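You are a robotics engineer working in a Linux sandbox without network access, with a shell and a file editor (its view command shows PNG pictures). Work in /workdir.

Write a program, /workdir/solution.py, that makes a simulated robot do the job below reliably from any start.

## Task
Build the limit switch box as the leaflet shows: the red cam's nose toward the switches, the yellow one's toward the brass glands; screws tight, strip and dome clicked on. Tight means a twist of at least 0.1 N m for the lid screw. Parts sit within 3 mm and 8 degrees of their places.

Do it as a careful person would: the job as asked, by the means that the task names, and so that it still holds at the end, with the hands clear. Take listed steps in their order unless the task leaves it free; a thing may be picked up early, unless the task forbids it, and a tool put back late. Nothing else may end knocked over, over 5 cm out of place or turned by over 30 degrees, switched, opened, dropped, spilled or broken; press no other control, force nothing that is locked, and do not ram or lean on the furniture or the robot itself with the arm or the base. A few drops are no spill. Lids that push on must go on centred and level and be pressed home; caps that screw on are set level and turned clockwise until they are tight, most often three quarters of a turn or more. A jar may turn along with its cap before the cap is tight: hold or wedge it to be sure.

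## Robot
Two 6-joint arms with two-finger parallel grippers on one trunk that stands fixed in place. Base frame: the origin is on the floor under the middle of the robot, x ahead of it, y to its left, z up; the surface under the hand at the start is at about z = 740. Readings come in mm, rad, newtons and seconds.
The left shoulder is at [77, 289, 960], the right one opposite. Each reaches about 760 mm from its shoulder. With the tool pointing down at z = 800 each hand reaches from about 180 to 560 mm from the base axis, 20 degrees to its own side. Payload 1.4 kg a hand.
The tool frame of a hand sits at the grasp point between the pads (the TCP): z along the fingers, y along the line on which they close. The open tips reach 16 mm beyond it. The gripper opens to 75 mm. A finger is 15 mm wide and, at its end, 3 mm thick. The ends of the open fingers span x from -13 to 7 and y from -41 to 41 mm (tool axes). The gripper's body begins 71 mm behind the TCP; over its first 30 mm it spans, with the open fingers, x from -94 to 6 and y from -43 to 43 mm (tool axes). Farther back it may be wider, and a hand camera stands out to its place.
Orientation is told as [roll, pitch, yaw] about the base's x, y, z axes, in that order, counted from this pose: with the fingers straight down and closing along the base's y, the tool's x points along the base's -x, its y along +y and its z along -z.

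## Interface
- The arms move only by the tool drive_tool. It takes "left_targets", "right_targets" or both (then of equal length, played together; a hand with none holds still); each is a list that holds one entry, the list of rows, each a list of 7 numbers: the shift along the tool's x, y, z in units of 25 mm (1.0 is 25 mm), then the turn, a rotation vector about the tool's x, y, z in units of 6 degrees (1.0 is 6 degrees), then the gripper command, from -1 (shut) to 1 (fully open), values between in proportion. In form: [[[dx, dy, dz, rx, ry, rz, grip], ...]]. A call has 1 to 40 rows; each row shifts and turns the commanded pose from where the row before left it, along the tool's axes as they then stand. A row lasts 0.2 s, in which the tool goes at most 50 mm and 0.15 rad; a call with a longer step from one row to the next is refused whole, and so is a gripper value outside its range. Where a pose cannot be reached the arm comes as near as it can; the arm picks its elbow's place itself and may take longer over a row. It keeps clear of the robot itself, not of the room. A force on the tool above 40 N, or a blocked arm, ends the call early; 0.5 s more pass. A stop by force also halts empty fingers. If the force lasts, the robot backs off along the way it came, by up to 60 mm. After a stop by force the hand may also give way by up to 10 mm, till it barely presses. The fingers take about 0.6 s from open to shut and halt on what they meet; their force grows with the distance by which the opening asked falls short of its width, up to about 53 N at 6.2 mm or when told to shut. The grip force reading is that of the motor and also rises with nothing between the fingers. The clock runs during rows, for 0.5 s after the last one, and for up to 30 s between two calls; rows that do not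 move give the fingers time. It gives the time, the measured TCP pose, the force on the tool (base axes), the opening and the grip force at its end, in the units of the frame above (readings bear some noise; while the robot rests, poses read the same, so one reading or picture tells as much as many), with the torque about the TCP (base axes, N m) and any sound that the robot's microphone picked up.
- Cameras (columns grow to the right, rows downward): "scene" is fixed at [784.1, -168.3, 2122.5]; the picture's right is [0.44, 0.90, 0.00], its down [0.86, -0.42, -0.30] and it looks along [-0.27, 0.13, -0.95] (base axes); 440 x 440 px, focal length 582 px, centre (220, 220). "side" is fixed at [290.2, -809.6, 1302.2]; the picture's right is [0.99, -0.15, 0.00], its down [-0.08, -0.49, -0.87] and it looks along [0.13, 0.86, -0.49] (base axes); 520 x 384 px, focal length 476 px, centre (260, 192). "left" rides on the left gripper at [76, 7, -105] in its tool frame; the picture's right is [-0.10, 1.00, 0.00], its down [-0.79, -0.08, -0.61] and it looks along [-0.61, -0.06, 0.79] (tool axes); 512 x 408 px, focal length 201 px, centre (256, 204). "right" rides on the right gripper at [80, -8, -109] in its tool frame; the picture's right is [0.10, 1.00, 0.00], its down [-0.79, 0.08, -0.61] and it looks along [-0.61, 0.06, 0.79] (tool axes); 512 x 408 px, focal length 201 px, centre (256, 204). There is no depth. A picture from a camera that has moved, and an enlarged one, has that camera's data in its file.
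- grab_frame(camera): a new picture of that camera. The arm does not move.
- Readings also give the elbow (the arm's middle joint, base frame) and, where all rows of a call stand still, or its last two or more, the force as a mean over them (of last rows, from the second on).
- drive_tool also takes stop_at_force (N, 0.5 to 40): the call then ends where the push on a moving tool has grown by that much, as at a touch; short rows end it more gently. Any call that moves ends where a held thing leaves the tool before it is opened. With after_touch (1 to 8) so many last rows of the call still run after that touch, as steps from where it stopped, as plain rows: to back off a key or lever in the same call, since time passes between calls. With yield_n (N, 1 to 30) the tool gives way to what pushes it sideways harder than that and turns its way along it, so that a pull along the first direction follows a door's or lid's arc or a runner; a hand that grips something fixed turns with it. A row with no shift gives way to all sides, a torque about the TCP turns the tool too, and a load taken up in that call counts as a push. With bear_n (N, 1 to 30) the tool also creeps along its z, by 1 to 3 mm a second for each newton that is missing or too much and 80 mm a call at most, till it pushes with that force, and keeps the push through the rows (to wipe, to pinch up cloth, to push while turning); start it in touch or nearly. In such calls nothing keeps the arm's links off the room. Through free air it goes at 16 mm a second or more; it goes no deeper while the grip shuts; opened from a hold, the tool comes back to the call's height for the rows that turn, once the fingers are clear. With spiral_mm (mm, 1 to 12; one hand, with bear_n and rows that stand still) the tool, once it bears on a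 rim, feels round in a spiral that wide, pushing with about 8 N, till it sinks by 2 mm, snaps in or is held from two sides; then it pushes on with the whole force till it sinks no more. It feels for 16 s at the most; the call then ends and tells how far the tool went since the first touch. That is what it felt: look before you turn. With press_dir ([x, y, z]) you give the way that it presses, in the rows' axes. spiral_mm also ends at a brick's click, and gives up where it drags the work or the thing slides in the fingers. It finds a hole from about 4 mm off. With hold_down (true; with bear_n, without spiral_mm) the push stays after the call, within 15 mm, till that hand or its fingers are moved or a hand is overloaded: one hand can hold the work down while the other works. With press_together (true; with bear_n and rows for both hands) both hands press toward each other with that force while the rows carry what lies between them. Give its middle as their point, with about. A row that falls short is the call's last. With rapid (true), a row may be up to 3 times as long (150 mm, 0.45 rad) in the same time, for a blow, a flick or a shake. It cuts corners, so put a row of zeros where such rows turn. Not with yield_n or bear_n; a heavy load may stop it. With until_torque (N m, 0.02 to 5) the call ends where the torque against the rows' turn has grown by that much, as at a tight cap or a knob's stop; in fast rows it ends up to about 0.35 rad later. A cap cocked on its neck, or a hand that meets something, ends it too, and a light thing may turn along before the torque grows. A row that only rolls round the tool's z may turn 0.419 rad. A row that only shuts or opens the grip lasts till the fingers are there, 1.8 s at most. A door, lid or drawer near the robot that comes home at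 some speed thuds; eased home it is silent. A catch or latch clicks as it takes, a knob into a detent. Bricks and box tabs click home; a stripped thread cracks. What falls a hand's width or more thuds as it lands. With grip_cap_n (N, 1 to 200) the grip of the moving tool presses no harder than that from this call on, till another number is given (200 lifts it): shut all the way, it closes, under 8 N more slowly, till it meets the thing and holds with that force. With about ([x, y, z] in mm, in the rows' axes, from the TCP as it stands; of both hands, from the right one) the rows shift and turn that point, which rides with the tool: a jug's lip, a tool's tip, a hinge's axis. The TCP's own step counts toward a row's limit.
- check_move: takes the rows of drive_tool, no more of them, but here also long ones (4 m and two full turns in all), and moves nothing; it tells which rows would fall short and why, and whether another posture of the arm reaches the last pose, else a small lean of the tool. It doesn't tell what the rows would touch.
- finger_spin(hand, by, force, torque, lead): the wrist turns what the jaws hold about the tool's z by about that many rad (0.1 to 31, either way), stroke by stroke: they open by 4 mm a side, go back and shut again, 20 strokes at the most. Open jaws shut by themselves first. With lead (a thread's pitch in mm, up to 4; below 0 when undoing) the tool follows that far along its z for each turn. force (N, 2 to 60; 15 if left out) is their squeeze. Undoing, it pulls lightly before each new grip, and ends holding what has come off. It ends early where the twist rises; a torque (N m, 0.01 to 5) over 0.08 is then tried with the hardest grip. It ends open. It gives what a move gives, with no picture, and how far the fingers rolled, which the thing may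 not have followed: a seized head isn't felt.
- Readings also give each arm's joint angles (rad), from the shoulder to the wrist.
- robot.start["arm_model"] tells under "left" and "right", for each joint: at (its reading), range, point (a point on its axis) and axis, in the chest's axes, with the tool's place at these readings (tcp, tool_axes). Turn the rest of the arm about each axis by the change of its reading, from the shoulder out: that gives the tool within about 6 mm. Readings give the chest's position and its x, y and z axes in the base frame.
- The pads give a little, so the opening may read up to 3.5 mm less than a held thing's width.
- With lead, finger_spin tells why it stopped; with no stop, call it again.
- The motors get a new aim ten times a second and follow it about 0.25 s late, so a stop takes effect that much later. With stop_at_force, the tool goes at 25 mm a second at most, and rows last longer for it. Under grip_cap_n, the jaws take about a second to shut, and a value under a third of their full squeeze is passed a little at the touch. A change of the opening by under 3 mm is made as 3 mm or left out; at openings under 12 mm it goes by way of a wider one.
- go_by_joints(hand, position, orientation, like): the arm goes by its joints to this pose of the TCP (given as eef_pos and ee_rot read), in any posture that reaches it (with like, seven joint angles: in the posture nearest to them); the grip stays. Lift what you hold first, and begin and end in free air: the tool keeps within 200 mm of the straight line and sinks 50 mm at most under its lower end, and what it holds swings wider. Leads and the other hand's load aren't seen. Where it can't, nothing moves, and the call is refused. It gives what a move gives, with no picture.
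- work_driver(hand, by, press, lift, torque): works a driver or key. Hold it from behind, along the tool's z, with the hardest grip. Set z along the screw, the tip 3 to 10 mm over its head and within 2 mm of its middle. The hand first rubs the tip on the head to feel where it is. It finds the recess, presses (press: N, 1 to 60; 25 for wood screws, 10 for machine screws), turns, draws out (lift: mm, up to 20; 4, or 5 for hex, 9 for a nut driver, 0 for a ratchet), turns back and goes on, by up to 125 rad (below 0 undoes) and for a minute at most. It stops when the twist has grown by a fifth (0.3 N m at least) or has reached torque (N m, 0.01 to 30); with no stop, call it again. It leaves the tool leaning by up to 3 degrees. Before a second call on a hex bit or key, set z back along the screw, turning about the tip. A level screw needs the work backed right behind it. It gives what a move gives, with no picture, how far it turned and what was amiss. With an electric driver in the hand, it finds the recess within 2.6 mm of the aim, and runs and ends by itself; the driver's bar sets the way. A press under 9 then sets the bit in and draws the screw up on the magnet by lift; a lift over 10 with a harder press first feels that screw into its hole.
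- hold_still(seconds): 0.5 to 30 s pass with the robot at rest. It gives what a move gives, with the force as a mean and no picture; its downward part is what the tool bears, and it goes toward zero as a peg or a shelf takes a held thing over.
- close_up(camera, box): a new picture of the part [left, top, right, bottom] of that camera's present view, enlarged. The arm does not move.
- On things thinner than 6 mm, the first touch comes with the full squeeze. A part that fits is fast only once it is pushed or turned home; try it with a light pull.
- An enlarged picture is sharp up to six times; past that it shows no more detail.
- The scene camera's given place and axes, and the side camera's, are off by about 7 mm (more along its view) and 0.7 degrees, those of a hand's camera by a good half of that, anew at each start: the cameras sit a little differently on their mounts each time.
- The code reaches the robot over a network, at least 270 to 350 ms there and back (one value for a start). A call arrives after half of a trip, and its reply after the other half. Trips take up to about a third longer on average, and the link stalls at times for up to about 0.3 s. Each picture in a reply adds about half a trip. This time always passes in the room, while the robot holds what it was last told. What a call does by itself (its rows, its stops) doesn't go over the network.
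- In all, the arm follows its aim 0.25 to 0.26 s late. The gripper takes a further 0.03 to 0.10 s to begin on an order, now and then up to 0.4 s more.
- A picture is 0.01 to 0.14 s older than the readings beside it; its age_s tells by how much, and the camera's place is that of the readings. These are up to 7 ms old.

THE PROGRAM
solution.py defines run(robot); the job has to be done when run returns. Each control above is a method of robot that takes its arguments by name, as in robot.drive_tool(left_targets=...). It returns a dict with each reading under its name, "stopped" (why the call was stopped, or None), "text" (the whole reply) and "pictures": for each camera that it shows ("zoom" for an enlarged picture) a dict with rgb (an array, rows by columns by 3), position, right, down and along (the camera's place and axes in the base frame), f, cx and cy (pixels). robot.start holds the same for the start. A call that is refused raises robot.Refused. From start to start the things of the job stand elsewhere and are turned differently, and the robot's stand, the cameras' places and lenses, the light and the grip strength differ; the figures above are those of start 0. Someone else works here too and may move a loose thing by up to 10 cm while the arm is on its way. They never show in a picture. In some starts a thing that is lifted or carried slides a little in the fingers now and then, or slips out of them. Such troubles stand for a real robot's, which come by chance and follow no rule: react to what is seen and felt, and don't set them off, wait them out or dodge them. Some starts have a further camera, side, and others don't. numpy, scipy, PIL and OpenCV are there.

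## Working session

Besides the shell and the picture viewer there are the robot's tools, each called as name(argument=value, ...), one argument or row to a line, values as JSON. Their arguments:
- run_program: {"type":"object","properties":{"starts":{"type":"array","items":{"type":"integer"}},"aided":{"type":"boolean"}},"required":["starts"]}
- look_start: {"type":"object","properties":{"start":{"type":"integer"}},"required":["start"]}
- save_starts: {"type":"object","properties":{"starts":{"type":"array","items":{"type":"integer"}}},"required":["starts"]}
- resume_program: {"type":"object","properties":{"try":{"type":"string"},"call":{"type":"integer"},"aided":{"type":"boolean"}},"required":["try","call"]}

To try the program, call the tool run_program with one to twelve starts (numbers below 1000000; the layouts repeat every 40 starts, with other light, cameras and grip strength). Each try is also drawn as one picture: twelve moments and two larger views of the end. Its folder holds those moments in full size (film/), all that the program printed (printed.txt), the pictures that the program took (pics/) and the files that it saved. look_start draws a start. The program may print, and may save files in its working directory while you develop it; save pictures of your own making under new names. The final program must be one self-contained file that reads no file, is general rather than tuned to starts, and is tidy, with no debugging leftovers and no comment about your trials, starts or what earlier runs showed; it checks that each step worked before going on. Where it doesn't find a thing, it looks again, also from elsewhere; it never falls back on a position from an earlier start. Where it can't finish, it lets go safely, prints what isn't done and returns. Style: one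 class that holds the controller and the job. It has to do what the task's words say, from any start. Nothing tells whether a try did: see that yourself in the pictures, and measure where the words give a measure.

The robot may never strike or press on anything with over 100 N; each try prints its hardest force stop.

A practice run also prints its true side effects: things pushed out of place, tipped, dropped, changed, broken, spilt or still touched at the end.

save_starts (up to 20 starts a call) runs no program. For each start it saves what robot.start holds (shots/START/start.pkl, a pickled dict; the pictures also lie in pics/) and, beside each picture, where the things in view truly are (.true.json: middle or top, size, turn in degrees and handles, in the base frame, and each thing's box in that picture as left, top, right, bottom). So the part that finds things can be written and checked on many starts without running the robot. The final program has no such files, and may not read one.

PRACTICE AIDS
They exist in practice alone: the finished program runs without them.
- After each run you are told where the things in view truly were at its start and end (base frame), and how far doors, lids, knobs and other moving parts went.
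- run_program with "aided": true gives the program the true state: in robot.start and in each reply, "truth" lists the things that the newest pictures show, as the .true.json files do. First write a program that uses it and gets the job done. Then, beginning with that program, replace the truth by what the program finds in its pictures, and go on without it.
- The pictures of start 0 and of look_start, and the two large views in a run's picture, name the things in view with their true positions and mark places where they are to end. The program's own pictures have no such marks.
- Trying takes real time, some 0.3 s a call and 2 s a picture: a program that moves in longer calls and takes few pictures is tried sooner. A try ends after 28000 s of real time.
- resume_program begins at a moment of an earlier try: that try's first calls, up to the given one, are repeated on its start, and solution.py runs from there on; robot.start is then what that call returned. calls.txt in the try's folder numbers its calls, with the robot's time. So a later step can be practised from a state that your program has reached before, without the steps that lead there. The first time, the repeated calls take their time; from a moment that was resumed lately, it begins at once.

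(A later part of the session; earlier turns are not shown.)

```bash
cd /workdir; cat src/a_geometry.py src/b_arm.py src/c_search.py
```

```text
import functools
import itertools

import cv2
import numpy as np
from scipy.optimize import least_squares
from scipy.sparse.csgraph import dijkstra

HANDS = ('left', 'right')
BOTH = (-1, 1)
TABLE = 740.0
UP = np.array([0.0, 0.0, 1.0])
DOWN = np.diag([-1.0, 1.0, -1.0])       # tool axes with the fingers straight down


# ---------------------------------------------------------------- poses

def rot(vector):
    return cv2.Rodrigues(np.asarray(vector, float))[0]


def rot_x(degrees):
    return rot([np.radians(degrees), 0, 0])


def rot_y(degrees):
    return rot([0, np.radians(degrees), 0])


def rot_z(degrees):
    return rot([0, 0, np.radians(degrees)])


def rotvec(R):
    """Rotation vector of a rotation matrix."""
    w = np.array([R[2, 1] - R[1, 2], R[0, 2] - R[2, 0], R[1, 0] - R[0, 1]]) / 2
    sine, cosine = np.linalg.norm(w), (np.trace(R[:3, :3]) - 1) / 2
    if cosine < -0.99:
        return cv2.Rodrigues(np.ascontiguousarray(R[:3, :3]))[0].ravel()
    return w * (np.arctan2(sine, cosine) / sine if sine > 1e-9 else 1.0)


def pose(R=np.eye(3), at=(0, 0, 0)):
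    """A 4 x 4 pose, or an array of them."""
    X = np.zeros(np.broadcast_shapes(np.shape(R)[:-2], np.shape(at)[:-1]) + (4, 4))
    X[..., :3, :3], X[..., :3, 3], X[..., 3, 3] = R, at, 1
    return X


def inverse(X):
    back = np.swapaxes(X[..., :3, :3], -1, -2)
    return pose(back, -(back @ X[..., :3, 3:])[..., 0])


def apply(X, points):
    return np.asarray(points, float) @ X[:3, :3].T + X[:3, 3]


def shifted(X, by):
    return pose(X[..., :3, :3], X[..., :3, 3] + by)


def nudged(X, step):
    """X shifted by step[:3] and turned about its own origin by step[3:], in the outer axes."""
    return pose(rot(step[3:]) @ X[:3, :3], X[:3, 3] + step[:3])


def gap(X, Y):
    """The step that nudges X into Y."""
    return np.r_[Y[:3, 3] - X[:3, 3], rotvec(Y[:3, :3] @ X[:3, :3].T)]


def size(step, lever):
    """How far a step moves a point that lies lever mm from the origin, roughly."""
    return float(np.linalg.norm(np.r_[step[:3], lever * step[3:]]))


def firmness(mm, degrees, axes=np.eye(3)):
    """A 6 x 6 matrix that holds a pose to within so many mm and degrees, along and about the axes."""
    R = np.kron(np.eye(2), axes)
    return R @ np.diag(np.r_[mm * np.ones(3), np.radians(degrees) * np.ones(3)] ** -2) @ R.T


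def loosened(firm, mm, degrees):
    """A firmness, after errors of so many mm and degrees have been added."""
    return np.linalg.inv(np.linalg.inv(firm) + np.linalg.inv(firmness(mm, degrees)))


def unit(v):
    v = np.asarray(v, float)
    return v / np.maximum(np.linalg.norm(v, axis=-1, keepdims=True), 1e-12)


def cross(a, b):
    return np.stack([a[..., 1] * b[..., 2] - a[..., 2] * b[..., 1],
                     a[..., 2] * b[..., 0] - a[..., 0] * b[..., 2],
                     a[..., 0] * b[..., 1] - a[..., 1] * b[..., 0]], -1)


def angle(a, b):
    """Angle between two directions, in degrees."""
    return float(np.degrees(np.arccos(np.clip(unit(a) @ unit(b), -1, 1))))


def swing(a, b):
    """The shortest rotation that takes direction a to direction b."""
    axis = cross(unit(a), unit(b))
    if np.linalg.norm(axis) < 1e-9:
        axis = cross(unit(a), unit([0.3, 0.5, 0.7]))
    return rot(unit(axis) * np.radians(angle(a, b)))


def heading(X):
    return float(np.degrees(np.arctan2(X[1, 0], X[0, 0])))


# ---------------------------------------------------------------- shapes

def ring(radius, x=0.0, y=0.0, n=24):
    a = np.arange(n) * 2 * np.pi / n
    return np.c_[x + radius * np.cos(a), y + radius * np.sin(a)]


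def rect(half_x, half_y, x=0.0, y=0.0, corner=0.0, n=5):
    signs = [(1, 1), (-1, 1), (-1, -1), (1, -1)]
    if corner == 0:
        return np.array(signs) * [half_x, half_y] + [x, y]
    points = []
    for k, (sx, sy) in enumerate(signs):
        a = (k + np.linspace(0, 1, n)) * np.pi / 2
        points.append(np.c_[x + sx * (half_x - corner) + corner * np.cos(a),
                            y + sy * (half_y - corner) + corner * np.sin(a)])
    return np.vstack(points)


def loft(*levels, colour=None, at=None, weight=1.0):
    """A body through (outline, height) levels.

    It has four-cornered faces, and edges: rows of the two ends and the normals of the two faces.
    """
    V = np.array([np.c_[outline, np.full(len(outline), z)] for outline, z in levels])
    top = np.tile(UP, (1, V.shape[1], 1))
    W = np.roll(V, -1, 1)
    N = unit(cross(W[1:] - V[:-1], V[1:] - W[:-1]))
    faces = [np.stack([V[:-1], W[:-1], W[1:], V[1:]], 2).reshape(-1, 4, 3), fan(V[0, ::-1]), fan(V[-1])]
    around = np.stack([V, W, np.vstack([-top, N]), np.vstack([N, top])], 2).reshape(-1, 4, 3)
    upward = np.stack([V[:-1], V[1:], np.roll(N, 1, 1), N], 2).reshape(-1, 4, 3)
    return placed(dict(faces=np.vstack(faces), edges=np.vstack([around, upward]), colour=colour, weight=weight), at)


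def fan(outline):
    if len(outline) == 4:
        return outline[None]
    middle = np.broadcast_to(outline.mean(0), outline.shape)
    return np.stack([middle, outline, np.roll(outline, -1, 0), np.roll(outline, -2, 0)], 1)[::2]


def prism(outline, low, high, **options):
    return loft((outline, low), (outline, high), **options)


def turned(*profile, x=0.0, y=0.0, n=32, **options):
    """A body of revolution through (radius, height) pairs."""
    return loft(*[(ring(radius, x, y, n), z) for radius, z in profile], **options)


def mark(outline, z, colour=None, at=None, weight=1.0):
    """A patch on a face that looks along z: a hole's mouth, a stripe, a label."""
    V = np.c_[outline, np.full(len(outline), z + 0.14 * bool(colour))]
    normal = np.broadcast_to(UP, V.shape)
    edges = np.stack([V, np.roll(V, -1, 0), normal, 0 * normal], 1)
    faces = fan(V) if colour else np.zeros((0, 4, 3))
    return placed(dict(faces=faces, edges=edges, colour=colour, weight=weight), at)


def placed(body, at):
    if at is None:
        return body
    edges = body['edges'] @ at[:3, :3].T
    edges[:, :2] += at[:3, 3]
    return dict(body, faces=apply(at, body['faces']), edges=edges)


def block(half_x, half_y, low, high, x=0.0, y=0.0, corner=0.0):
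    """An upright box with round corners, to keep clear of."""
    return [x, y, (low + high) / 2, half_x - corner, half_y - corner, (high - low) / 2, corner]


def post(radius, low, high, x=0.0, y=0.0):
    return block(radius, radius, low, high, x, y, radius)


def face_normals(faces):
    """Normals as long as twice the faces' areas."""
    return cross(faces[:, 2] - faces[:, 0], faces[:, 3] - faces[:, 1])


def spread(sizes, count):
    """Spreads count samples evenly over pieces of these sizes: each one's piece and place in it."""
    ends = np.cumsum(sizes)
    along = (np.arange(count) + 0.5) * ends[-1] / count
    index = np.searchsorted(ends, along)
    return index, np.clip(1 - (ends[index] - along) / sizes[index], 0.02, 0.98)[:, None]


def shape(bodies, spacing, layout=None):
    """Joins bodies and spreads points along their edges and over their coloured faces."""
    faces = np.vstack([body['faces'][:0 if body.get('clear') else None] for body in bodies])
    edges = np.vstack([body['edges'] for body in bodies])
    weights = np.concatenate([np.full(len(body['edges']), body['weight']) for body in bodies])
    length = np.linalg.norm(edges[:, 1] - edges[:, 0], axis=1) * (weights > 0)
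    index, t = layout = layout or spread(length, int(length.sum() / spacing))
    a, b, n1, n2 = edges[index].transpose(1, 0, 2)
    spots, facing, colours = np.zeros((0, 3)), np.zeros((0, 3)), []
    for body in (body for body in bodies if body['colour']):
        normals = face_normals(body['faces'])
        area = np.linalg.norm(normals, axis=1) / 2
        face, u = spread(area, int(1.5 * np.sqrt(area.sum()) / spacing) + 1)
        u, v = 0.1 + 0.8 * u, 0.1 + 0.8 * (np.arange(len(u))[:, None] * 0.618 % 1)
        p, q, r, s = body['faces'][face].transpose(1, 0, 2)
        spots = np.vstack([spots, (1 - v) * ((1 - u) * p + u * q) + v * ((1 - u) * s + u * r)])
        facing, colours = np.vstack([facing, unit(normals[face])]), colours + [body['colour']] * len(face)
    return dict(faces=faces, point=a + t * (b - a), tangent=unit(b - a), n1=n1, n2=n2, layout=layout,
                sharp=(n1 * n2).sum(1) < 0.8, weight=weights[index],
                spot=spots, facing=facing, colour=np.array(colours))


# ---------------------------------------------------------------- pictures

def camera_pose(picture):
    u, _, v = np.linalg.svd(np.array([picture['right'], picture['down'], picture['along']], float).T)
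    return pose(u @ v, picture['position'])


def make_view(picture, camera):
    """A picture with its camera's pose; blockers are faces known to stand in the way."""
    image = np.log(picture['rgb'].astype(np.float32) + 12)
    return dict(rgb=picture['rgb'], image=image, blurred={}, camera=camera, f=picture['f'],
                centre=np.array([picture['cx'], picture['cy']]) - 0.5, blockers=np.zeros((0, 4, 3)),
                tint=np.array([0, 0, np.median(image[::4, ::4, 1])], np.float32))


def moved_view(view, X):
    """The view in another frame; X takes points from the old frame to the new one."""
    return dict(view, camera=X @ view['camera'], blockers=apply(X, view['blockers']))


def project(view, points):
    local = apply(inverse(view['camera']), points)
    return local[..., :2] / np.maximum(local[..., 2:], 1.0) * view['f'] + view['centre']


def rays(view, pixels):
    flat = (np.asarray(pixels, float) - view['centre']) / view['f']
    return np.concatenate([flat, np.ones_like(flat[..., :1])], -1) @ view['camera'][:3, :3].T


def on_level(view, pixels, z):
    """Where the rays through these pixels meet the level z."""
    eye, along = view['camera'][:3, 3], rays(view, pixels)
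    return eye + along * ((z - eye[2]) / np.minimum(along[..., 2], -1e-3))[..., None]


def in_frame(view, pixels, margin=0):
    height, width = view['rgb'].shape[:2]
    return ((pixels >= margin) & (pixels <= [width - 1 - margin, height - 1 - margin])).all(-1)


def hidden(points, faces, eye):
    """Which points have one of the faces between them and the eye."""
    F = faces - eye
    normal = unit(face_normals(F))
    offset = (normal * F[:, 0]).sum(1)
    front = offset < -1e-6
    F, normal, offset = F[front], normal[front], offset[front]
    P = (points - eye).astype(np.float32)
    inside = P @ normal.T.astype(np.float32) < (offset - 0.12).astype(np.float32)
    for k in range(4):
        inside &= P @ cross(F[:, k], F[:, (k + 1) % 4]).T.astype(np.float32) <= 0
    return inside.any(1)


def in_sight(view, points):
    return in_frame(view, project(view, points)) & ~hidden(points, view['blockers'], view['camera'][:3, 3])


def visible_edges(model, X, view, limit=700):
    """Indices of the model's edge points that the view shows with the model at X, and how far they are thinned."""
    eye = apply(inverse(X), view['camera'][:3, 3])
    toward = unit(eye - model['point'])
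    one, two = (toward * model['n1']).sum(1), (toward * model['n2']).sum(1)
    outline = (one > 0) != (two > 0)
    index = np.flatnonzero((outline | model['sharp']) & (np.maximum(one, two) > np.where(model['sharp'], 0.08, 0)))
    index = index[in_frame(view, project(view, apply(X, model['point'][index])), 3)]
    stride = len(index) // (2 * limit) + 1
    index = index[::stride]
    faces = np.vstack([model['faces'], apply(inverse(X), view['blockers'])])
    return index[~hidden(model['point'][index], faces, eye)], stride


def find_steps(view, pixels, normals, reach, keep=4):
    """The strongest steps in colour across each pixel, within reach: their offsets and strengths."""
    pitch = max(1, int(round(reach / 9)))
    if pitch not in view['blurred']:
        view['blurred'][pitch] = cv2.GaussianBlur(view['image'], (0, 0), 0.55 * pitch)
    count = int(np.ceil(reach / pitch)) + 2
    line = pixels[:, None] + np.arange(-count, count + 1)[:, None] * pitch * normals[:, None]
    side = normals[:, None, ::-1] * [-1.5, 1.5] * pitch
    profile = sum(cv2.remap(view['blurred'][pitch], (line + k * side).astype(np.float32), None,
                            cv2.INTER_LINEAR, borderMode=cv2.BORDER_REPLICATE) for k in (-1, 0, 1)) / 3
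    change = profile[:, 2:] - profile[:, :-2]
    grey = change.mean(2, keepdims=True)
    slope = np.sqrt(grey[..., 0] ** 2 + 1.5 * ((change - grey) ** 2).sum(2))
    before, here, after = slope[:, :-2], slope[:, 1:-1], slope[:, 2:]
    peak = np.where((here > before) & (here >= after), here, 0)
    where = np.arange(2 - count, count - 1) + 0.5 * (before - after) / np.minimum(before - 2 * here + after, -1e-6)
    best = np.argsort(-peak, 1)[:, :keep]
    peak, where = np.take_along_axis(peak, best, 1), np.take_along_axis(where, best, 1)
    return np.where(peak > 0, where, 0) * pitch, peak ** 2 / (peak ** 2 + 0.07 ** 2)


def match_edges(model, X, view, reach, limit=700):
    """Pairs the model's visible edge points with steps in the picture up to reach mm away."""
    index, stride = visible_edges(model, X, view, limit)
    if len(index) < 4:
        return None
    points = apply(X, model['point'][index])
    pixels = project(view, points)
    along = project(view, points + model['tangent'][index] @ X[:3, :3].T * 0.1) - pixels
    normals = unit(along)[:, ::-1] * [-1, 1]
    scale = view['f'] / np.median(apply(inverse(view['camera']), points)[:, 2])
    offsets, strength = find_steps(view, pixels, normals, max(reach * scale, 3))
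    return dict(view=view, index=index, stride=stride, normals=normals, scale=scale, strength=strength,
                weight=model['weight'][index], steps=(pixels * normals).sum(1)[:, None] + offsets)


def edge_errors(match, points, width):
    """Per edge point: its error in mm, how far to trust it, and the error's slope along a shift."""
    view, normals = match['view'], match['normals']
    local = apply(inverse(view['camera']), points)
    flat = local[:, :2] / local[:, 2:]
    errors = (match['steps'] - ((flat * view['f'] + view['centre']) * normals).sum(1)[:, None]) / match['scale']
    width = max(width, 0.7 / match['scale'])
    likely = match['strength'] * np.exp(-0.5 * (errors / width) ** 2)
    total = likely.sum(1) + 1e-9
    slope = np.c_[normals, -(normals * flat).sum(1)] * (view['f'] / match['scale'] / local[:, 2:])
    return ((likely * errors).sum(1) / total, total / (total + 0.15) * match['weight'] / width ** 2,
            slope @ view['camera'][:3, :3].T, likely.max(1))


def fit_pose(model, X, views, reach, fine=0.2, prior=None, limit=700):
    """Moves the model from X till its edges lie on those in the views.

    prior is a pose and a 6 x 6 firmness that holds the fit near it. Returns the pose, the share
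    of the edges that found a match, and the firmness of the result.
    """
    width, score, H = reach / 2, 0.0, np.zeros((6, 6))
    damping = np.diag([1, 1, 1] + 3 * [np.var(model['point'], 0).sum()])
    while True:
        matches = [m for m in (match_edges(model, X, v, 2.5 * width, limit) for v in views) if m]
        if not matches:
            return X, 0.0, np.zeros((6, 6))
        for shrink in (1.0, 0.85, 0.7, 0.6) if width > fine else (1.0,) * 4:
            H, g, found, count = np.zeros((6, 6)), np.zeros(6), 0.0, 0.0
            for match in matches:
                points = apply(X, model['point'][match['index']])
                error, trust, slope, quality = edge_errors(match, points, max(width * shrink, fine))
                J = np.c_[slope, cross(points - X[:3, 3], slope)]
                trust = trust * min(1.0, 60 / len(trust))
                H += (J.T * trust) @ J
                g += (J.T * trust) @ error
                found += quality @ match['weight']
                count += match['weight'].sum()
            firm = H + damping * 0.02 / width ** 2
            if prior is not None:
                firm, g = firm + prior[1], g + prior[1] @ gap(X, prior[0])
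            X, score = nudged(X, np.linalg.solve(firm, g)), found / count
        if width <= fine:
            return X, score, H
        width = max(width * 0.5, fine)


# ---------------------------------------------------------------- the arm
# Joints are counted alike for both arms: swing, shoulder, elbow, wrist pitch, wrist lean, roll.

USUAL_SAG = np.array([0, 0.05, 0.1, 0.3, 0.2, 0.3])     # degrees per unit of weight moment


def arm_geometry(model, chest):
    """Link lengths and joint limits out of the robot's arm model."""
    real = [0, 1, 3, 4, 5, 6]
    at, limits, point, axis = (np.array(model[key], float)[real] for key in ('at', 'range', 'point', 'axis'))
    outward = cross(axis[1], UP)
    wrist = point[4] + axis[4] * ((point[5] - point[4]) @ axis[4])
    forearm = point[3] - point[2]
    side = -np.sign(axis[0, 2])
    sign, zero = np.array([-side, 1, 1, 1, side, side]), np.array([0, 0, 0, 0, np.pi / 2, 0])
    return dict(errors=np.array([np.zeros(6), USUAL_SAG]), sign=sign, zero=zero,
                limits=np.sort((limits - zero[:, None]) * sign[:, None], 1),
                root=np.r_[point[0, :2], point[1, 2]] + chest, offset=(point[1] - point[0]) @ outward,
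                upper=np.linalg.norm(point[2] - point[1]), fore=np.linalg.norm(forearm),
                bend=at[1] + at[2] - np.arctan2(forearm @ outward, forearm[2]),
                drop=np.linalg.norm(wrist - point[3]), wrist=np.array(model['tool_axes']) @ (wrist - model['tcp']))


def axis_turns(axis, angles):
    """Rotations about one coordinate axis, for an array of angles."""
    R = np.zeros(np.shape(angles) + (3, 3))
    i, j = (axis + 1) % 3, (axis + 2) % 3
    R[..., axis, axis] = 1
    R[..., i, i] = R[..., j, j] = np.cos(angles)
    R[..., j, i] = np.sin(angles)
    R[..., i, j] = -R[..., j, i]
    return R


def forward(arm, q):
    """Tool poses and the places of shoulder, elbow, wrist pitch and wrist, for joint angles q."""
    q = np.asarray(q, float)
    pitch = q[..., 1] + q[..., 2] + q[..., 3]
    slant = np.stack([0 * pitch + np.pi / 2, q[..., 1], q[..., 1] + q[..., 2] - arm['bend'], pitch], -1)
    length = np.array([arm['offset'], arm['upper'], arm['fore'], arm['drop']])
    out, up = np.cumsum(length * np.sin(slant), -1), np.cumsum(length * np.cos(slant), -1)
    chain = arm['root'] + np.stack([out * np.cos(q[..., :1]), out * np.sin(q[..., :1]), up], -1)
    R = (axis_turns(2, q[..., 0]) @ axis_turns(1, pitch - np.pi) @ axis_turns(0, q[..., 4])
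         @ axis_turns(2, q[..., 5]) @ DOWN)
    return pose(R, chain[..., 3, :] - R @ arm['wrist']), chain


def joint_room(arm, q):
    return np.minimum(q - arm['limits'][:, 0], arm['limits'][:, 1] - q).min(-1)


def backward(arm, X, limited=True):
    """Joint angles for tool poses X, and the room (rad) left to the nearest limit: below 0 out of reach."""
    wrist = X[..., :3, 3] + X[..., :3, :3] @ arm['wrist'] - arm['root']
    turn = np.arctan2(wrist[..., 1], wrist[..., 0])
    M = axis_turns(2, -turn) @ X[..., :3, :3] @ DOWN
    lean, roll = -np.arcsin(np.clip(M[..., 1, 2], -1, 1)), np.arctan2(M[..., 1, 0], M[..., 1, 1])
    pitch = np.arctan2(M[..., 0, 2], M[..., 2, 2]) + np.pi
    out = np.hypot(wrist[..., 0], wrist[..., 1]) - arm['offset'] - arm['drop'] * np.sin(pitch)
    up = wrist[..., 2] - arm['drop'] * np.cos(pitch)
    a, b = arm['upper'], arm['fore']
    cosine = (out ** 2 + up ** 2 - a ** 2 - b ** 2) / (2 * a * b)
    fold = np.arccos(np.clip(cosine, -1, 1))
    shoulder = np.arctan2(out, up) - np.arctan2(b * np.sin(fold), a + b * np.cos(fold))
    elbow = fold + arm['bend']
    q = np.stack([turn, shoulder, elbow, pitch - shoulder - elbow, lean, roll], -1)
    room = np.where(cosine < 1, 0.5 * (fold - 0.3), 0.85 - cosine)
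    return q, np.minimum(room, joint_room(arm, q)) if limited else room


def weight_moments(arm, q):
    """How hard the arm's own weight turns each joint, in rough units."""
    X, chain = forward(arm, q)
    hand = X[..., :3, 3] + X[..., :3, :3] @ [-35.0, 0, -110]
    side = axis_turns(2, q[..., 0])[..., :, 1]
    lean = (axis_turns(2, q[..., 0]) @ axis_turns(1, q[..., 1:4].sum(-1) - np.pi))[..., :, 0]

    def moment(axis, joint, *masses):
        return sum(m * (axis * cross(p - chain[..., joint, :], -UP)).sum(-1) for m, p in masses) / 100

    elbow, wrist = chain[..., 1, :], chain[..., 2, :]
    return np.stack([0 * q[..., 0], moment(side, 0, (1, hand), (0.6, wrist), (0.9, elbow)),
                     moment(side, 1, (1, hand), (0.6, wrist)), moment(side, 2, (1, hand)),
                     moment(lean, 3, (1, hand)), moment(-X[..., :3, 2], 3, (1, hand))], -1)


def joint_errors(arm, q):
    """True joint angles less read ones: an offset, and a sag under the arm's weight."""
    return np.radians(arm['errors'][0] + arm['errors'][1] * weight_moments(arm, q))


def true_pose(arm, read):
    q = backward(arm, read)[0]
    return forward(arm, q + joint_errors(arm, q))[0]


def motor_joints(arm, X):
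    """The angles that the motors read when the tool truly is at X, and the room left to their limits."""
    true, room = backward(arm, X, limited=False)
    q = true - joint_errors(arm, true - joint_errors(arm, true))
    return q, np.minimum(np.minimum(room, joint_room(arm, q)), 0.5 * (q[..., 2] - arm['bend'] - 0.3))


def calibrate(arms, sightings, base):
    """Finds each arm's joint errors, and the base's pose, from sightings of the standing base.

    A sighting is a hand, its read pose, and the base's pose in the frame of its fingers.
    """
    hands, middle = list(arms), pose(at=50 * UP)
    base = pose(rot_z(heading(base)), [*base[:2, 3], TABLE])

    def misses(values):
        for k, hand in enumerate(hands):
            arms[hand]['errors'] = values[12 * k:12 * k + 12].reshape(2, 6)
        B = nudged(base, np.r_[values[-4:-1], 0, 0, np.radians(values[-1])])
        rows = []
        for hand in hands:
            own = [sighting[1:] for sighting in sightings if sighting[0] == hand]
            if own:
                read, seen = np.array(own).transpose(1, 0, 2, 3)
                rows += [gap(B @ middle, X) * [1, 1, 1, 230, 230, 230] for X in true_pose(arms[hand], read) @ seen @ middle]
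        return B, np.array(rows)

    usual = np.r_[np.tile(np.r_[np.zeros(6), USUAL_SAG], len(hands)), np.zeros(4)]
    spread_ = np.r_[np.tile([1.5, 2, 2, 3, 3, 3, 1, .06, .1, .3, .3, .4], len(hands)), 50, 50, 0.5, 10]
    fit = least_squares(lambda values: np.r_[misses(values)[1].ravel(), 0.8 * (values - usual) / spread_],
                        usual, loss='soft_l1', f_scale=1.2)
    return misses(fit.x)


# ---------------------------------------------------------------- searching a picture for a shape
# A colour is a range each of log(red / green), log(blue / green), and log brightness over the picture's median.

COLOURS = dict(table=((-0.07, 0.01), (-0.21, -0.11), (-0.7, 0.4)), plate=((-0.3, -0.14), (0.12, 0.33), (-1, 1)),
               blue=((-0.6, -0.15), (0.38, 1), (-2, 2)), red=((0.5, 3), (-0.3, 0.3), (-3, 3)),
               yellow=((-0.02, 0.35), (-3, -0.7), (-1, 2)), brass=((0.06, 0.3), (-0.8, -0.33), (-1, 1)),
               green=((-2, -0.35), (-0.9, -0.1), (-2, 2)), orange=((0.4, 1.2), (-2, -0.4), (-1, 1)),
               white=((-0.06, 0.06), (-0.07, 0.06), (0.2, 3)), grey=((-0.06, 0.04), (-0.06, 0.07), (-1, 1)),
               black=((-0.08, 0.06), (-0.05, 0.13), (-3, -0.35)), glass=((-0.14, -0.08), (-0.05, 0.05), (-0.3, 0.5)))


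def looking_at(view, point, radius, scale):
    """The view as a camera aimed at the point would give it, with scale pixels to the mm there."""
    eye, axes = view['camera'][:3, 3], view['camera'][:3, :3]
    R = swing(axes[:, 2], point - eye) @ axes
    f, half = scale * np.linalg.norm(point - eye), int(radius * scale)
    lens = lambda focal, c: np.array([[focal, 0, c[0]], [0, focal, c[1]], [0, 0, 1]])
    warp = lens(view['f'], view['centre']) @ axes.T @ R @ np.linalg.inv(lens(f, (half, half)))
    frame, flags = (2 * half + 1,) * 2, cv2.INTER_LINEAR | cv2.WARP_INVERSE_MAP
    rgb = cv2.GaussianBlur(view['rgb'], (0, 0), max(0.35 * view['f'] / f, 0.3))
    rgb = cv2.warpPerspective(rgb, warp, frame, flags=flags, borderMode=cv2.BORDER_REPLICATE)
    aimed = make_view(dict(rgb=rgb, f=f, cx=half + 0.5, cy=half + 0.5), pose(R, eye))
    shown = cv2.warpPerspective(np.ones(view['rgb'].shape[:2], np.float32), warp, frame, flags=flags)
    return dict(aimed, blockers=view['blockers'], tint=view['tint'], shown=shown)


def edge_maps(view):
    """For eight directions, how clearly an edge with that normal runs near each pixel."""
    grey = view['image'].mean(2, keepdims=True)
    layers = np.dstack([grey, 1.2 * (view['image'] - grey)])
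    gx, gy = (cv2.Sobel(layers, cv2.CV_32F, *order) / 4 for order in ((1, 0), (0, 1)))
    xx, xy, yy = (gx * gx).sum(2), (gx * gy).sum(2), (gy * gy).sum(2)
    maps = []
    for a in np.arange(8) * np.pi / 8:
        across = float(np.cos(a) ** 2) * xx + float(np.sin(2 * a)) * xy + float(np.sin(a) ** 2) * yy
        clear = np.maximum(across - 6 * (xx + yy - across), 0)
        near = cv2.blur(cv2.dilate(clear / (clear + 0.12 ** 2), np.ones((3, 3))), (3, 3)) * view['shown']
        maps.append(near - 0.6 * cv2.blur(near, (17, 17)))
    return maps


def likeness(view, colour):
    """How well each pixel has this colour, from 0 to 1."""
    if 'hues' not in view:
        red, green, blue = cv2.split(cv2.GaussianBlur(view['image'], (0, 0), 0.8))
        view['hues'] = red - green - view['tint'][0], blue - green - view['tint'][1], green - view['tint'][2]
    off = 0
    for hue, (low, high), soft in zip(view['hues'], COLOURS[colour], (0.03, 0.03, 0.08)):
        off = off + (np.maximum(np.maximum(low - hue, hue - high), 0) / (soft + 0.15 * min(abs(low), abs(high)))) ** 2
    return np.exp(-0.5 * off)


def search(model, guesses, view, reach, keep=5):
    """Slides the model at each guessed pose over the picture, up to reach mm; gives the best poses."""
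    middle = model['point'].mean(0)
    radius = np.linalg.norm(model['point'] - middle, axis=1).max()
    scale = 34 / radius
    centre = np.mean([apply(X, middle) for X in guesses], 0)
    aimed = looking_at(view, centre, reach + 1.7 * radius, scale)
    span, eye = int(reach * scale), view['camera'][:3, 3]
    colours, paint = np.unique(model['colour'], return_inverse=True)
    maps = np.array(edge_maps(aimed) + [likeness(aimed, colour) * aimed['shown'] for colour in colours], np.float32)
    windows = np.lib.stride_tricks.sliding_window_view(maps, (2 * span + 1,) * 2, (1, 2))
    found = []
    for X in guesses:
        index = visible_edges(model, X, aimed, 110)[0]
        if len(index) < 10:
            continue
        points = apply(X, model['point'][index])
        pixels = project(aimed, points)
        along = project(aimed, points + 0.1 * model['tangent'][index] @ X[:3, :3].T) - pixels
        layer = np.round(np.arctan2(along[:, 0], -along[:, 1]) * 8 / np.pi).astype(int) % 8
        spots = visible_spots(model, X, aimed, 40)
        pixels = np.vstack([pixels, project(aimed, apply(X, model['spot'][spots]))])
        u, v = np.clip(np.round(pixels).astype(int) - span, 0, windows.shape[1] - 1).T
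        weight = np.r_[model['weight'][index] / model['weight'][index].sum(), np.full(len(spots), 0.4) / max(len(spots), 1)]
        score = np.tensordot(weight.astype(np.float32), windows[np.r_[layer, 8 + paint[spots]], v, u], 1)
        shift = np.array(np.unravel_index(score.argmax(), score.shape))[::-1] - span
        here = apply(X, middle)
        there = eye + unit(rays(aimed, project(aimed, here) + shift)) * np.linalg.norm(here - eye)
        found.append((score.max(), pose(at=eye) @ pose(swing(here - eye, there - eye)) @ pose(at=-eye) @ X))
    best = []
    for _, X in sorted(found, key=lambda pair: -pair[0]):
        if all(np.abs(gap(X, Y) / ([0.15 * radius] * 3 + [0.25] * 3)).max() > 1 for Y in best):
            best.append(X)
            if len(best) == keep:
                break
    return best


def best_fit(model, guesses, views, reach, fine=0.2, prior=None, hops=8):
    """The best fit from several guesses. It is then jolted, in case it has caught on neighbouring edges."""
    def rough(X, far):
        X, score, H = fit_pose(model, X, views, far, 2.5 * fine, prior, 200)
        strain = gap(X, prior[0]) @ prior[1] @ gap(X, prior[0]) if prior else 0
        return X, score - 0.004 * strain, H

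    X, score, H = max((rough(X, reach) for X in guesses), key=lambda fit: fit[1])
    dice = np.random.default_rng(0)
    levers = np.r_[1, 1, 1, np.full(3, np.sqrt(np.var(model['point'], 0).sum()))]
    for hop in range(hops if score > 0 else 0):
        firm, ways = np.linalg.eigh(H / np.outer(levers, levers))
        jolt = ways @ (dice.normal(size=6) / np.sqrt(firm / firm[-1] + 0.04)) / levers * reach / 5
        X, score, H = max((X, score, H), rough(nudged(X, jolt), reach * 0.6), key=lambda fit: fit[1])
    return fit_pose(model, X, views, 5 * fine, fine, prior)


def visible_spots(model, X, view, limit=200):
    """Indices of the model's coloured spots that the view shows."""
    eye = apply(inverse(X), view['camera'][:3, 3])
    index = np.flatnonzero((unit(eye - model['spot']) * model['facing']).sum(1) > 0.2)
    index = index[in_frame(view, project(view, apply(X, model['spot'][index])))]
    index = index[::len(index) // (2 * limit) + 1]
    faces = np.vstack([model['faces'], apply(inverse(X), view['blockers'])])
    return index[~hidden(model['spot'][index], faces, eye)]


def colour_match(model, X, view):
    """The share of the model's visible spots that have their colour in the view."""
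    index = visible_spots(model, X, view)
    u, v = np.round(project(view, apply(X, model['spot'][index]))).astype(int).T
    colours = model['colour'][index]
    return sum(likeness(view, colour)[v, u][colours == colour].sum() for colour in set(colours)) / max(len(index), 1)
```

```bash
cd /workdir; cat src/d_models.py src/d_steps.py src/e_space.py
```

```text
# ---------------------------------------------------------------- what things look like
# Each thing stands upright on z = 0 in its own frame. The base's frame has the shaft on its z axis,
# the pins toward -x and the glands toward -y.

def base_bodies():
    body = lambda z: (rect(62.1, 44.1, corner=12.3), z)
    lip = lambda z: (rect(57.5, 39.4, corner=8.4), z)
    hollow = lambda z: (rect(55, 36.9, corner=5.6), z)
    bodies = [prism(rect(70, 40, corner=5), 0.5, 3.5, weight=0.5),
              loft(body(31), body(47.6), lip(47.6), lip(51.3), (rect(55.3, 37.2, corner=7), 52.6),
                   hollow(52.6), hollow(35.7), colour='grey'),
              prism(rect(9.5, 15.8, -33), 35.7, 39), turned((9, 35.7), (9, 39.5), colour='brass'),
              loft((rect(4, 4), 39.5), (rect(4, 4), 109.2), (rect(2.83, 2.83), 113)),
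              loft((rect(10.4, 28.3, 35), 35.7), (rect(10.4, 28.3, 35), 43.3), (rect(9, 26.3, 35), 43.3),
                   (rect(7.5, 24.5, 35), 42), (rect(7.5, 24.5, 35), 39))]
    for s in BOTH:
        bodies += [prism(rect(12.75, 11, s * 74.75, corner=5), 36, 47.06), mark(ring(2.86, s * 78), 47.06),
                   turned((1.44, 39), (1.44, 68.5), (0.64, 70), x=-35, y=s * 9.5, n=12),
                   prism(ring(6.5, n=6)[:, ::-1][::-1], 44.1, 49.1, colour='brass', at=pose(rot_x(90), [s * 24, 0, 38.5]))]
    return bodies


def switch_bodies():
    return [prism(rect(8, 14, 2), 0.6, 9.4, colour='blue'),
            turned((2.24, 2.5), (2.24, 7.5), x=15.15, y=9, n=16, colour='grey'),
            prism(rect(1, 2, 11, -2), 3.2, 6.8, colour='red'),
            prism(np.array([(10, -12), (10.5, -12), (14.3, 7.2), (13.8, 7.2)]), 2.5, 7.5),
            *[prism(rect(2.5, 2.36, -8.5, y), 4.8, 5.2, colour='brass') for y in (-9, 0, 9)],
            *[mark(ring(1.85, 0, s * 9.5, 16), 5, at=pose(rot_x(turn), [0, 0, 5])) for s in BOTH for turn in (0, 180)]]


def spacer_bodies():
    return [prism(rect(6, 14), 0.6, 5.4, colour='white'),
            *[mark(ring(1.85, 0, s * 9.5, 16), 2.3, at=pose(rot_x(turn), [0, 0, 3])) for s in BOTH for turn in (0, 180)]]


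NOSE = np.array([(8, -7.6), (16.05, -4.03), (17.2, -0.1), (17.2, 0.1), (16.05, 4.03), (8, 7.6)])


def cam_bodies(colour):
    return [turned((11.5, 0.45), (11.5, 15.55), colour=colour), prism(NOSE, 0.55, 15.45, colour=colour),
            *[mark(rect(4.25, 4.25), 7.75, at=pose(rot_x(turn), [0, 0, 8])) for turn in (0, 180)]]


def strip_bodies():
    places = 8 * (np.arange(6) - 2.5)
    return [loft((rect(6, 23), 0), (rect(7, 24), 1), (rect(7, 24), 14.8), (rect(6, 23), 16), colour='green'),
            *[mark(ring(2.39, 0, y, 16), 16.05, 'grey') for y in places],
            *[mark(rect(2.4, 2, -9.55, y), 7, 'black', at=pose(rot_z(turn) @ rot_y(90))) for y in places for turn in (0, 180)]]


def lid_bodies():
    bodies = [prism(rect(62.2, 44.2, corner=12.6), 0, 40.5, colour='black'),
              turned((28, 43), (27, 53), n=48), turned((21.8, 53), (21.8, 56), (21, 57), (20, 57), (20, 53.1), n=48),
              mark(ring(6), 53.1), mark(rect(28.3, 10, 0, 21), 44.5, 'white', at=pose(rot_x(90)), weight=2.0)]
    for s in BOTH:
        bodies += [prism(rect(13.8, 11, s * 73.8, corner=5.2), 0.3, 5.15), mark(ring(3, s * 78), 5.15, weight=2.0)]
    return bodies


def screw_bodies():
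    return [turned((2.05, 0), (2.9, 1.4), (2.9, 14.9), (5.5, 14.9), (5.5, 17.9), (4.66, 18.7), (4.25, 19),
                   n=24, colour='grey'), mark(ring(2.9, n=16), 19)]


def drum_bodies():
    arc = ring(1, n=48)[np.arange(-6, 7)]
    return [turned((19, 0.3), (19, 22), n=48, colour='yellow'), mark(rect(17, 3.45), 24.1, 'black', weight=2.0),
            *[prism(s * np.r_[19.15 * arc, 18 * arc[::-1]], 4.8, 20.6, colour='red') for s in BOTH]]


def dome_bodies():
    return [turned((24.5, 0), (24.5, 2.5), n=48) | dict(clear=True),
            turned((24.45, 2.5), (24.4, 27.1), n=48, colour='glass') | dict(clear=True)]


def plate_bodies(half_x, half_y):
    return [prism(rect(half_x, half_y, corner=5), 0, 8, colour='plate'),
            *[mark(ring(3.7, a * (half_x - 7), b * (half_y - 7), 12), 9.5, weight=2.0) for a in BOTH for b in BOTH]]


def finger_bodies(opening):
    """The two fingers in the tool's frame."""
    levels = [(-72, 5.1, 4.8, 21.9, -43.3), (-33.4, 5.9, 1.8, 7.4, -10.2), (-7.6, 6.5, 0, 2.4, 15), (-6.6, 5.5, 0, 2, 16)]
    return [loft(*[(rect((front - back) / 2, (outer - inner) / 2, (front + back) / 2, s * (opening + outer + inner) / 2), z)
                   for back, front, inner, outer, z in levels]) for s in BOTH]


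UPRIGHT = np.eye(3)


def grip(centre, width, headings=(90,), rise=0, cost=0.0):
    """Ways to pinch a part: the point between the pads, the line on which they close, its width there, and a cost."""
    return [(np.array(centre, float), rot_z(turn) @ rot_y(-rise) @ [1, 0, 0], width, cost) for turn in headings]


def cam_grips():
    grips = grip((2, 0, 8), 16, [0], 90, 1)
    for turn, z in itertools.product((90, 76, -76, 63, -63, 24, -24, 0), (8, 12, 4)):
        line = rot_z(turn)[:, 0]
        nose = max((NOSE @ line[:2]).max() - 11.5, 0)
        grips += grip(line * nose / 2 + z * UP, round(23 + nose), [turn], cost=0.15 * nose + 0.05 * abs(z - 8))
    return grips


def spins(count):
    return [pose(rot_z(360 * k / count)) for k in range(count)]


def kind(colour, bodies, spacing, blocks, rests=(UPRIGHT,), twins=spins(1), grips=(), squeeze=30,
         likes=(), telling=None, least=0.7):
    """What is known of a kind of thing.

    rests are the ways it may lie, the usual one first; twins are the poses in which it is the same as
    it is; squeeze is the force to hold it with. likes are the turns after which it looks much the same,
    unless seen along the telling axis; least is the quality that a fit must have to be believed.
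    """
    return dict(colour=colour, bodies=bodies, spacing=spacing, blocks=np.array(blocks, float), rests=rests,
                twins=np.array(twins), grips=list(grips), squeeze=squeeze, likes=[UPRIGHT, *likes], telling=telling, least=least)


def flips(height, twins):
    return twins + [twin @ pose(rot_x(180), height * UP) for twin in twins]


ALL_ROUND = range(0, 180, 15)
PLATES = ('rib plate', 'tube plate')
RIBS, TUBES = (-40, 15, 70), (35, 75)
KINDS = {
    'base': kind('grey', base_bodies(), 1.5, [
        block(70, 44, 0, 36, corner=5), block(4, 4, 36, 113), block(10.4, 28.3, 36, 43.3, 35), block(32, 4, 31, 46, 0, -46),
        *[part for s in BOTH for part in (block(3.5, 40, 36, 52.6, s * 58.5), block(58, 3.5, 36, 52.6, 0, s * 40.5),
                                          block(13, 11, 36, 47, s * 74.5, corner=5), post(1.5, 36, 70, -35, s * 9.5))]]),
    'leaflet': kind('white', [prism(rect(153, 209, 153), -3, 0, colour='white', at=pose(rot_y(-59), 1.5 * UP))], 5,
                    [block(104 - 0.3 * z, 214, 0, z + 20, 96 + 0.3 * z) for z in range(0, 260, 20)]),
    'driver': kind('orange', [prism(rect(20, 20, corner=6), 120, 224, colour='orange'), prism(rect(35, 53), 0, 69.5, colour='plate')],
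                   2.5, [block(37, 55, 0, 72), block(30, 26, 0, 232, -3, corner=12)], twins=spins(2)),
    'rib plate': kind('plate', plate_bodies(82.5, 107) + [prism(rect(13, 5, -50, y), 8, 14, weight=3.0) for y in RIBS], 2.5,
                      [block(82.5, 107, 0, 8, corner=5), *[block(13, 5, 8, 14, -50, y) for y in RIBS]]),
    'tube plate': kind('plate', plate_bodies(110, 106) + [body for y in TUBES for body in (
        turned((6.5, 8), (6.5, 25), x=-70, y=y, n=16, weight=4.0), mark(ring(3.3, -70, y, 12), 25, weight=6.0))], 2.5,
                       [block(110, 106, 0, 8, corner=5), *[post(7, 8, 26, -70, y) for y in TUBES]]),
    'lid': kind('black', lid_bodies(), 1.5,
                [block(62.2, 44.2, 0, 43, corner=12.6), block(87.6, 11, 0, 5.2, corner=5), post(27.5, 43, 53), post(21.8, 53, 57)],
                grips=grip((0, 0, 48.5), 55, ALL_ROUND), squeeze=200, likes=[rot_z(180)], telling=(0, 1, 0)),
    'drum': kind('yellow', drum_bodies(), 0.8, [post(19, 0, 24)], [UPRIGHT, rot_x(180), rot_x(90), rot_y(90)], spins(2),
                 grip((0, 0, 13), 38, ALL_ROUND)),
    'dome': kind('glass', dome_bodies(), 0.8, [post(24.5, 0, 30)], [UPRIGHT, rot_x(90)], spins(24),
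                 grip((0, 0, 15), 49), squeeze=20, likes=[rot_z(k) @ rot_x(18) for k in (0, 120, 240)], least=0.65),
    **{f'{colour} cam': kind(colour, cam_bodies(colour), 0.6, [post(11.5, 0, 16), block(9, 6, 0, 16, 8.2, corner=4)],
                             [UPRIGHT, rot_x(90) @ rot_z(-24)], flips(16, spins(1)), cam_grips())
       for colour in ('red', 'yellow')},
    'strip': kind('green', strip_bodies(), 0.6, [block(7, 24, 0, 16)], [UPRIGHT, rot_y(90), rot_x(180)], spins(2),
                  grip((0, 0, 10.5), 14, [0]) + grip((0, 0, 10.5), 48) + grip((0, 0, 8), 48),
                  likes=[rot_y(turn) for turn in (90, 180, 270)]),
    'switch': kind('blue', switch_bodies(), 0.5, [block(8, 14, 0, 10, 2), block(14, 11.5, 2.5, 7.5, 3.3)],
                   [UPRIGHT, rot_x(180), rot_x(90), rot_x(-90)],
                   grips=grip((1, 0, 5), 28) + grip((1, 0, 7.5), 28, cost=0.5) + grip((5, 0, 5.5), 28, cost=0.5)
                   + grip((-2, 0, 5.5), 28, cost=0.5) + grip((2, 0, 5), 10, [0], 90, 1)),
    'spacer': kind('white', spacer_bodies(), 0.5, [block(6, 14, 0, 6)], [UPRIGHT, rot_y(90), rot_x(90)], flips(6, spins(2)),
                   [way for z in (3.7, 2.3) for way in grip((0, 0, z), 28) + grip((0, 0, z), 12, [0], cost=1)]),
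    'screw': kind('grey', screw_bodies(), 0.35, [post(2.9, 0, 15), post(5.5, 15, 19)], [rot_y(78), rot_x(180)], spins(24),
                  grip((0, 0, 16.5), 11) + grip((0, 0, 8), 5.8, cost=1), least=0.65),
}


@functools.cache
def model_of(name):
    model = shape(KINDS[name]['bodies'], KINDS[name]['spacing'])
    middle = (model['point'].min(0) + model['point'].max(0)) / 2
    radius, spacing = np.linalg.norm(model['point'] - middle, axis=1).max(), KINDS[name]['spacing']
    return dict(model, middle=middle, radius=radius, spacing=spacing, fine=max(0.2, 0.25 * spacing))


@functools.cache
def fingers_at(opening):
    return shape(finger_bodies(opening), 0.7)


@functools.lru_cache(2)
def box_model(parts):
    """The base with these parts on it, each told by its kind and the 16 numbers of its seat."""
    bodies = [placed(body, np.reshape(seat, (4, 4))) for name, *seat in parts for body in KINDS[name]['bodies']]
    return shape(KINDS['base']['bodies'] + bodies, 1.2)


# ---------------------------------------------------------------- the leaflet

def stage(kind_, at, turn=0, entry=0, clear=0, click=False):
    """A part's seat in the base's frame. entry is how far above it the part first meets its guides,
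    clear is how far above it the part is free of the box."""
    return dict(kind=kind_, seat=pose(rot_z(turn), at), entry=entry, clear=max(entry, clear), click=click)


STEPS = {
    'lower switch': stage('switch', (-35, 0, 39), entry=31),
    'spacer': stage('spacer', (-35, 0, 49), entry=21),
    'upper switch': stage('switch', (-35, 0, 55), entry=15),
    'red cam': stage('red cam', (0, 0, 39.5), 180, entry=73.5),
    'yellow cam': stage('yellow cam', (0, 0, 55.5), -90, entry=57.5),
    'strip': stage('strip', (35, 0, 39), entry=4.3, clear=14, click=True),
    'lid': stage('lid', (0, 0, 47), entry=22, clear=66),
    'first screw': stage('screw', (78, 0, 45), entry=7.3),
    'second screw': stage('screw', (-78, 0, 45), entry=7.3),
    'drum': stage('drum', (0, 0, 100.5), entry=12.5),
    'dome': stage('dome', (0, 0, 100), entry=24.5, click=True),
}


# ---------------------------------------------------------------- keeping clear
# An obstacle is a pose and its blocks. What moves is a set of balls: rows of centre and radius.

WIDE = 75.0     # the gripper's full opening
FAR = 40.0      # clearances are told up to this
MARGIN = 20.0   # the clearance kept on longer moves
HOVER = 72.0    # how far above a part on the table such a move ends
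REGRIP = 4.0    # the cost of putting a part down to take it anew
PAD_POINTS = [(0, 6), (0, 4), (0, 2), (3, 4), (3.5, 2.5), (-3, 4)]     # across the pad, and from its end
PARKED = np.array([1.1, 0.1, 1.45, 1.4, 0, 0])
ANYTHING = np.array([block(400, 900, 700, 1020, x=830), block(400, 900, 700, 880, x=500)])
LOW_THINGS = np.array([block(400, 900, 700, 788, x=500), *[block(200, 200, 700, 870, 890, s * 640) for s in BOTH]])
TRUNK = np.array([block(125, 440, 785, 855, x=38), post(50, 855, 1700, x=-35),
                  *[post(55, 855, 1010, 60, s * 289) for s in BOTH]])


def distance(blocks, points):
    """Signed distance from each point to the nearest of the blocks."""
    def beyond(a, b):
        return np.hypot(np.maximum(a, 0), np.maximum(b, 0)) + np.minimum(np.maximum(a, b), 0)

    d = np.abs(points[..., None, :] - blocks[:, :3]) - blocks[:, 3:6]
    return beyond(beyond(d[..., 0], d[..., 1]) - blocks[:, 6], d[..., 2]).min(-1)


def bounds(blocks):
    half = blocks[:, 3:6] + blocks[:, 6:] * [1, 1, 0]
    return (blocks[:, :3] - half).min(0), (blocks[:, :3] + half).max(0)


def clearance(balls, obstacles, floor=TABLE):
    """For each set of balls, the least gap to the floor and the obstacles."""
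    centres, radii = balls[..., :3], balls[..., 3]
    room = np.minimum((centres[..., 2] - radii).min(1) - floor, FAR)
    low_end, high_end = centres - radii[..., None] - FAR, centres + radii[..., None] + FAR
    for X, blocks in obstacles:
        low, high = bounds(blocks)
        middle, half = apply(X, (low + high) / 2), np.abs(X[:3, :3]) @ (high - low) / 2
        sets, which = np.nonzero(low_end[..., 2] < middle[2] + half[2])
        near = ((low_end[sets, which] < middle + half) & (high_end[sets, which] > middle - half)).all(1)
        sets, which = sets[near], which[near]
        np.minimum.at(room, sets, distance(blocks, apply(inverse(X), centres[sets, which])) - radii[sets, which])
    return room


def between(balls, others):
    """For each set of balls, the least gap to the other balls."""
    apart = np.linalg.norm(balls[..., :, None, :3] - others[..., None, :, :3], axis=-1)
    return (apart - balls[..., :, None, 3] - others[..., None, :, 3]).min((-1, -2))


def carried(X, balls):
    """Balls that ride on each of the poses X."""
    centres = balls[:, :3] @ np.swapaxes(X[..., :3, :3], -1, -2) + X[..., None, :3, 3]
    return np.concatenate([centres, np.broadcast_to(balls[:, 3:], centres.shape[:-1] + (1,))], -1)


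def filling(blocks):
    """Balls that roughly fill the blocks."""
    balls = []
    for row in blocks:
        half = row[3:6] + row[6] * np.array([1, 1, 0])
        radius = np.clip(half.min(), 4, 16)
        steps = [np.linspace(-h, h, int(np.ceil(h / radius)) + 1) for h in np.maximum(half - radius, 0)]
        centres = np.stack(np.meshgrid(*steps), -1).reshape(-1, 3) + row[:3]
        balls.append(np.c_[centres, np.full(len(centres), radius)])
    return np.vstack(balls)


GRIPPER = np.array([*[(x, y, -82, 17) for x in (-80, -56, -32, -8) for y in (-30, 0, 30)],
                    (-87, 0, -100, 28), (20, 0, -122, 18), (50, 0, -120, 18), (85, 0, -115, 32),
                    *[(-44, 0, z, 38) for z in (-110, -140, -170)]], float)


@functools.lru_cache(64)
def hand_balls(opening):
    """The hand in the tool's frame; the last ones are the gripper's body and the camera."""
    balls = []
    for z, back, inner, outer, count in [(14.8, -7.8, 0, 2.4, 4), (11, -11, 0, 3.2, 5), (6, -16, 0.4, 4.2, 5),
                                         (0, -22, 1, 5.4, 6), (-8, -32, 1.6, 7.4, 7), (-18, -44, 1, 12, 5),
                                         (-30, -60, 1, 18, 5), (-45, -94, 2, 25, 5), (-60, -94, 0, 26, 5)]:
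        radius = (outer - inner) / 2
        balls += [(x, s * (opening + outer + inner) / 2, z, radius)
                  for x in np.linspace(back + radius, 6.5 - radius, count) for s in BOTH]
    return np.vstack([balls, GRIPPER])


@functools.cache
def holds(name):
    """The ways to hold a kind of part: the tool's poses in the part's frame, the part's width there, and a cost."""
    ways = []
    for centre, line, width, cost in KINDS[name]['grips']:
        across = unit(cross(line, UP if abs(line[2]) < 0.9 else np.array([1.0, 0, 0])))
        for side, turn, (aside, depth) in itertools.product(BOTH, range(0, 360, 15), PAD_POINTS):
            along = rot(line * np.radians(turn)) @ across
            R = np.c_[cross(side * line, along), side * line, along]
            ways.append((pose(R, centre - R @ [aside, 0, 16 - depth]), width,
                         cost + 0.04 * (6 - depth) ** 2 + 0.02 * aside ** 2))
    tools, widths, costs = (np.array(column) for column in zip(*ways))
    balls = np.array([carried(tool, hand_balls(width + 3)) for tool, width in zip(tools, widths)])
    fits = clearance(balls, [(np.eye(4), KINDS[name]['blocks'])], -np.inf) > 0.2
    return tools[fits], widths[fits], costs[fits]


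def way_out(tools):
    """The way that is nearest to straight up for each tool, with the fingers moving in their own plane."""
    return unit(UP - tools[..., 2:3, 1] * tools[..., :3, 1])


def link_balls(arm, q):
    """Tool poses for the true joint angles q, and balls round upper arm, forearm and wrist."""
    X, chain = forward(arm, q)
    shoulder, elbow, pitch, wrist = np.moveaxis(chain, -2, 0)
    motor = (axis_turns(2, q[..., 0]) @ axis_turns(1, q[..., 1:4].sum(-1) - np.pi))[..., :, 0]
    centres = [shoulder + t * (elbow - shoulder) for t in (0.5, 0.75, 1)]
    centres += [elbow + t * (pitch - elbow) for t in (0.2, 0.4, 0.6, 0.8, 1)] + [wrist + 35 * motor, wrist + 70 * motor]
    radii = np.broadcast_to(np.array([45, 45, 55, 45, 40, 40, 40, 50, 45, 45])[:, None], q.shape[:-1] + (10, 1))
    return X, np.concatenate([np.stack(centres, -2), radii], -1)


def shortest_way(nodes, length, is_free):
    """The shortest chain of free straight steps from the first node to the second, or None."""
    cost, checked = length(nodes[:, None] - nodes) + 20, set()
    for _ in range(150):
        before = dijkstra(cost, indices=0, return_predecessors=True)[1]
        if before[1] < 0:
            break
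        way = [1]
        while way[-1]:
            way.append(before[way[-1]])
        for a, b in zip(way, way[1:]):
            if (a, b) not in checked and not is_free(nodes[a], nodes[b]):
                cost[a, b] = cost[b, a] = np.inf
                break
            checked.add((a, b))
        else:
            return nodes[way[::-1]]
    return None
```

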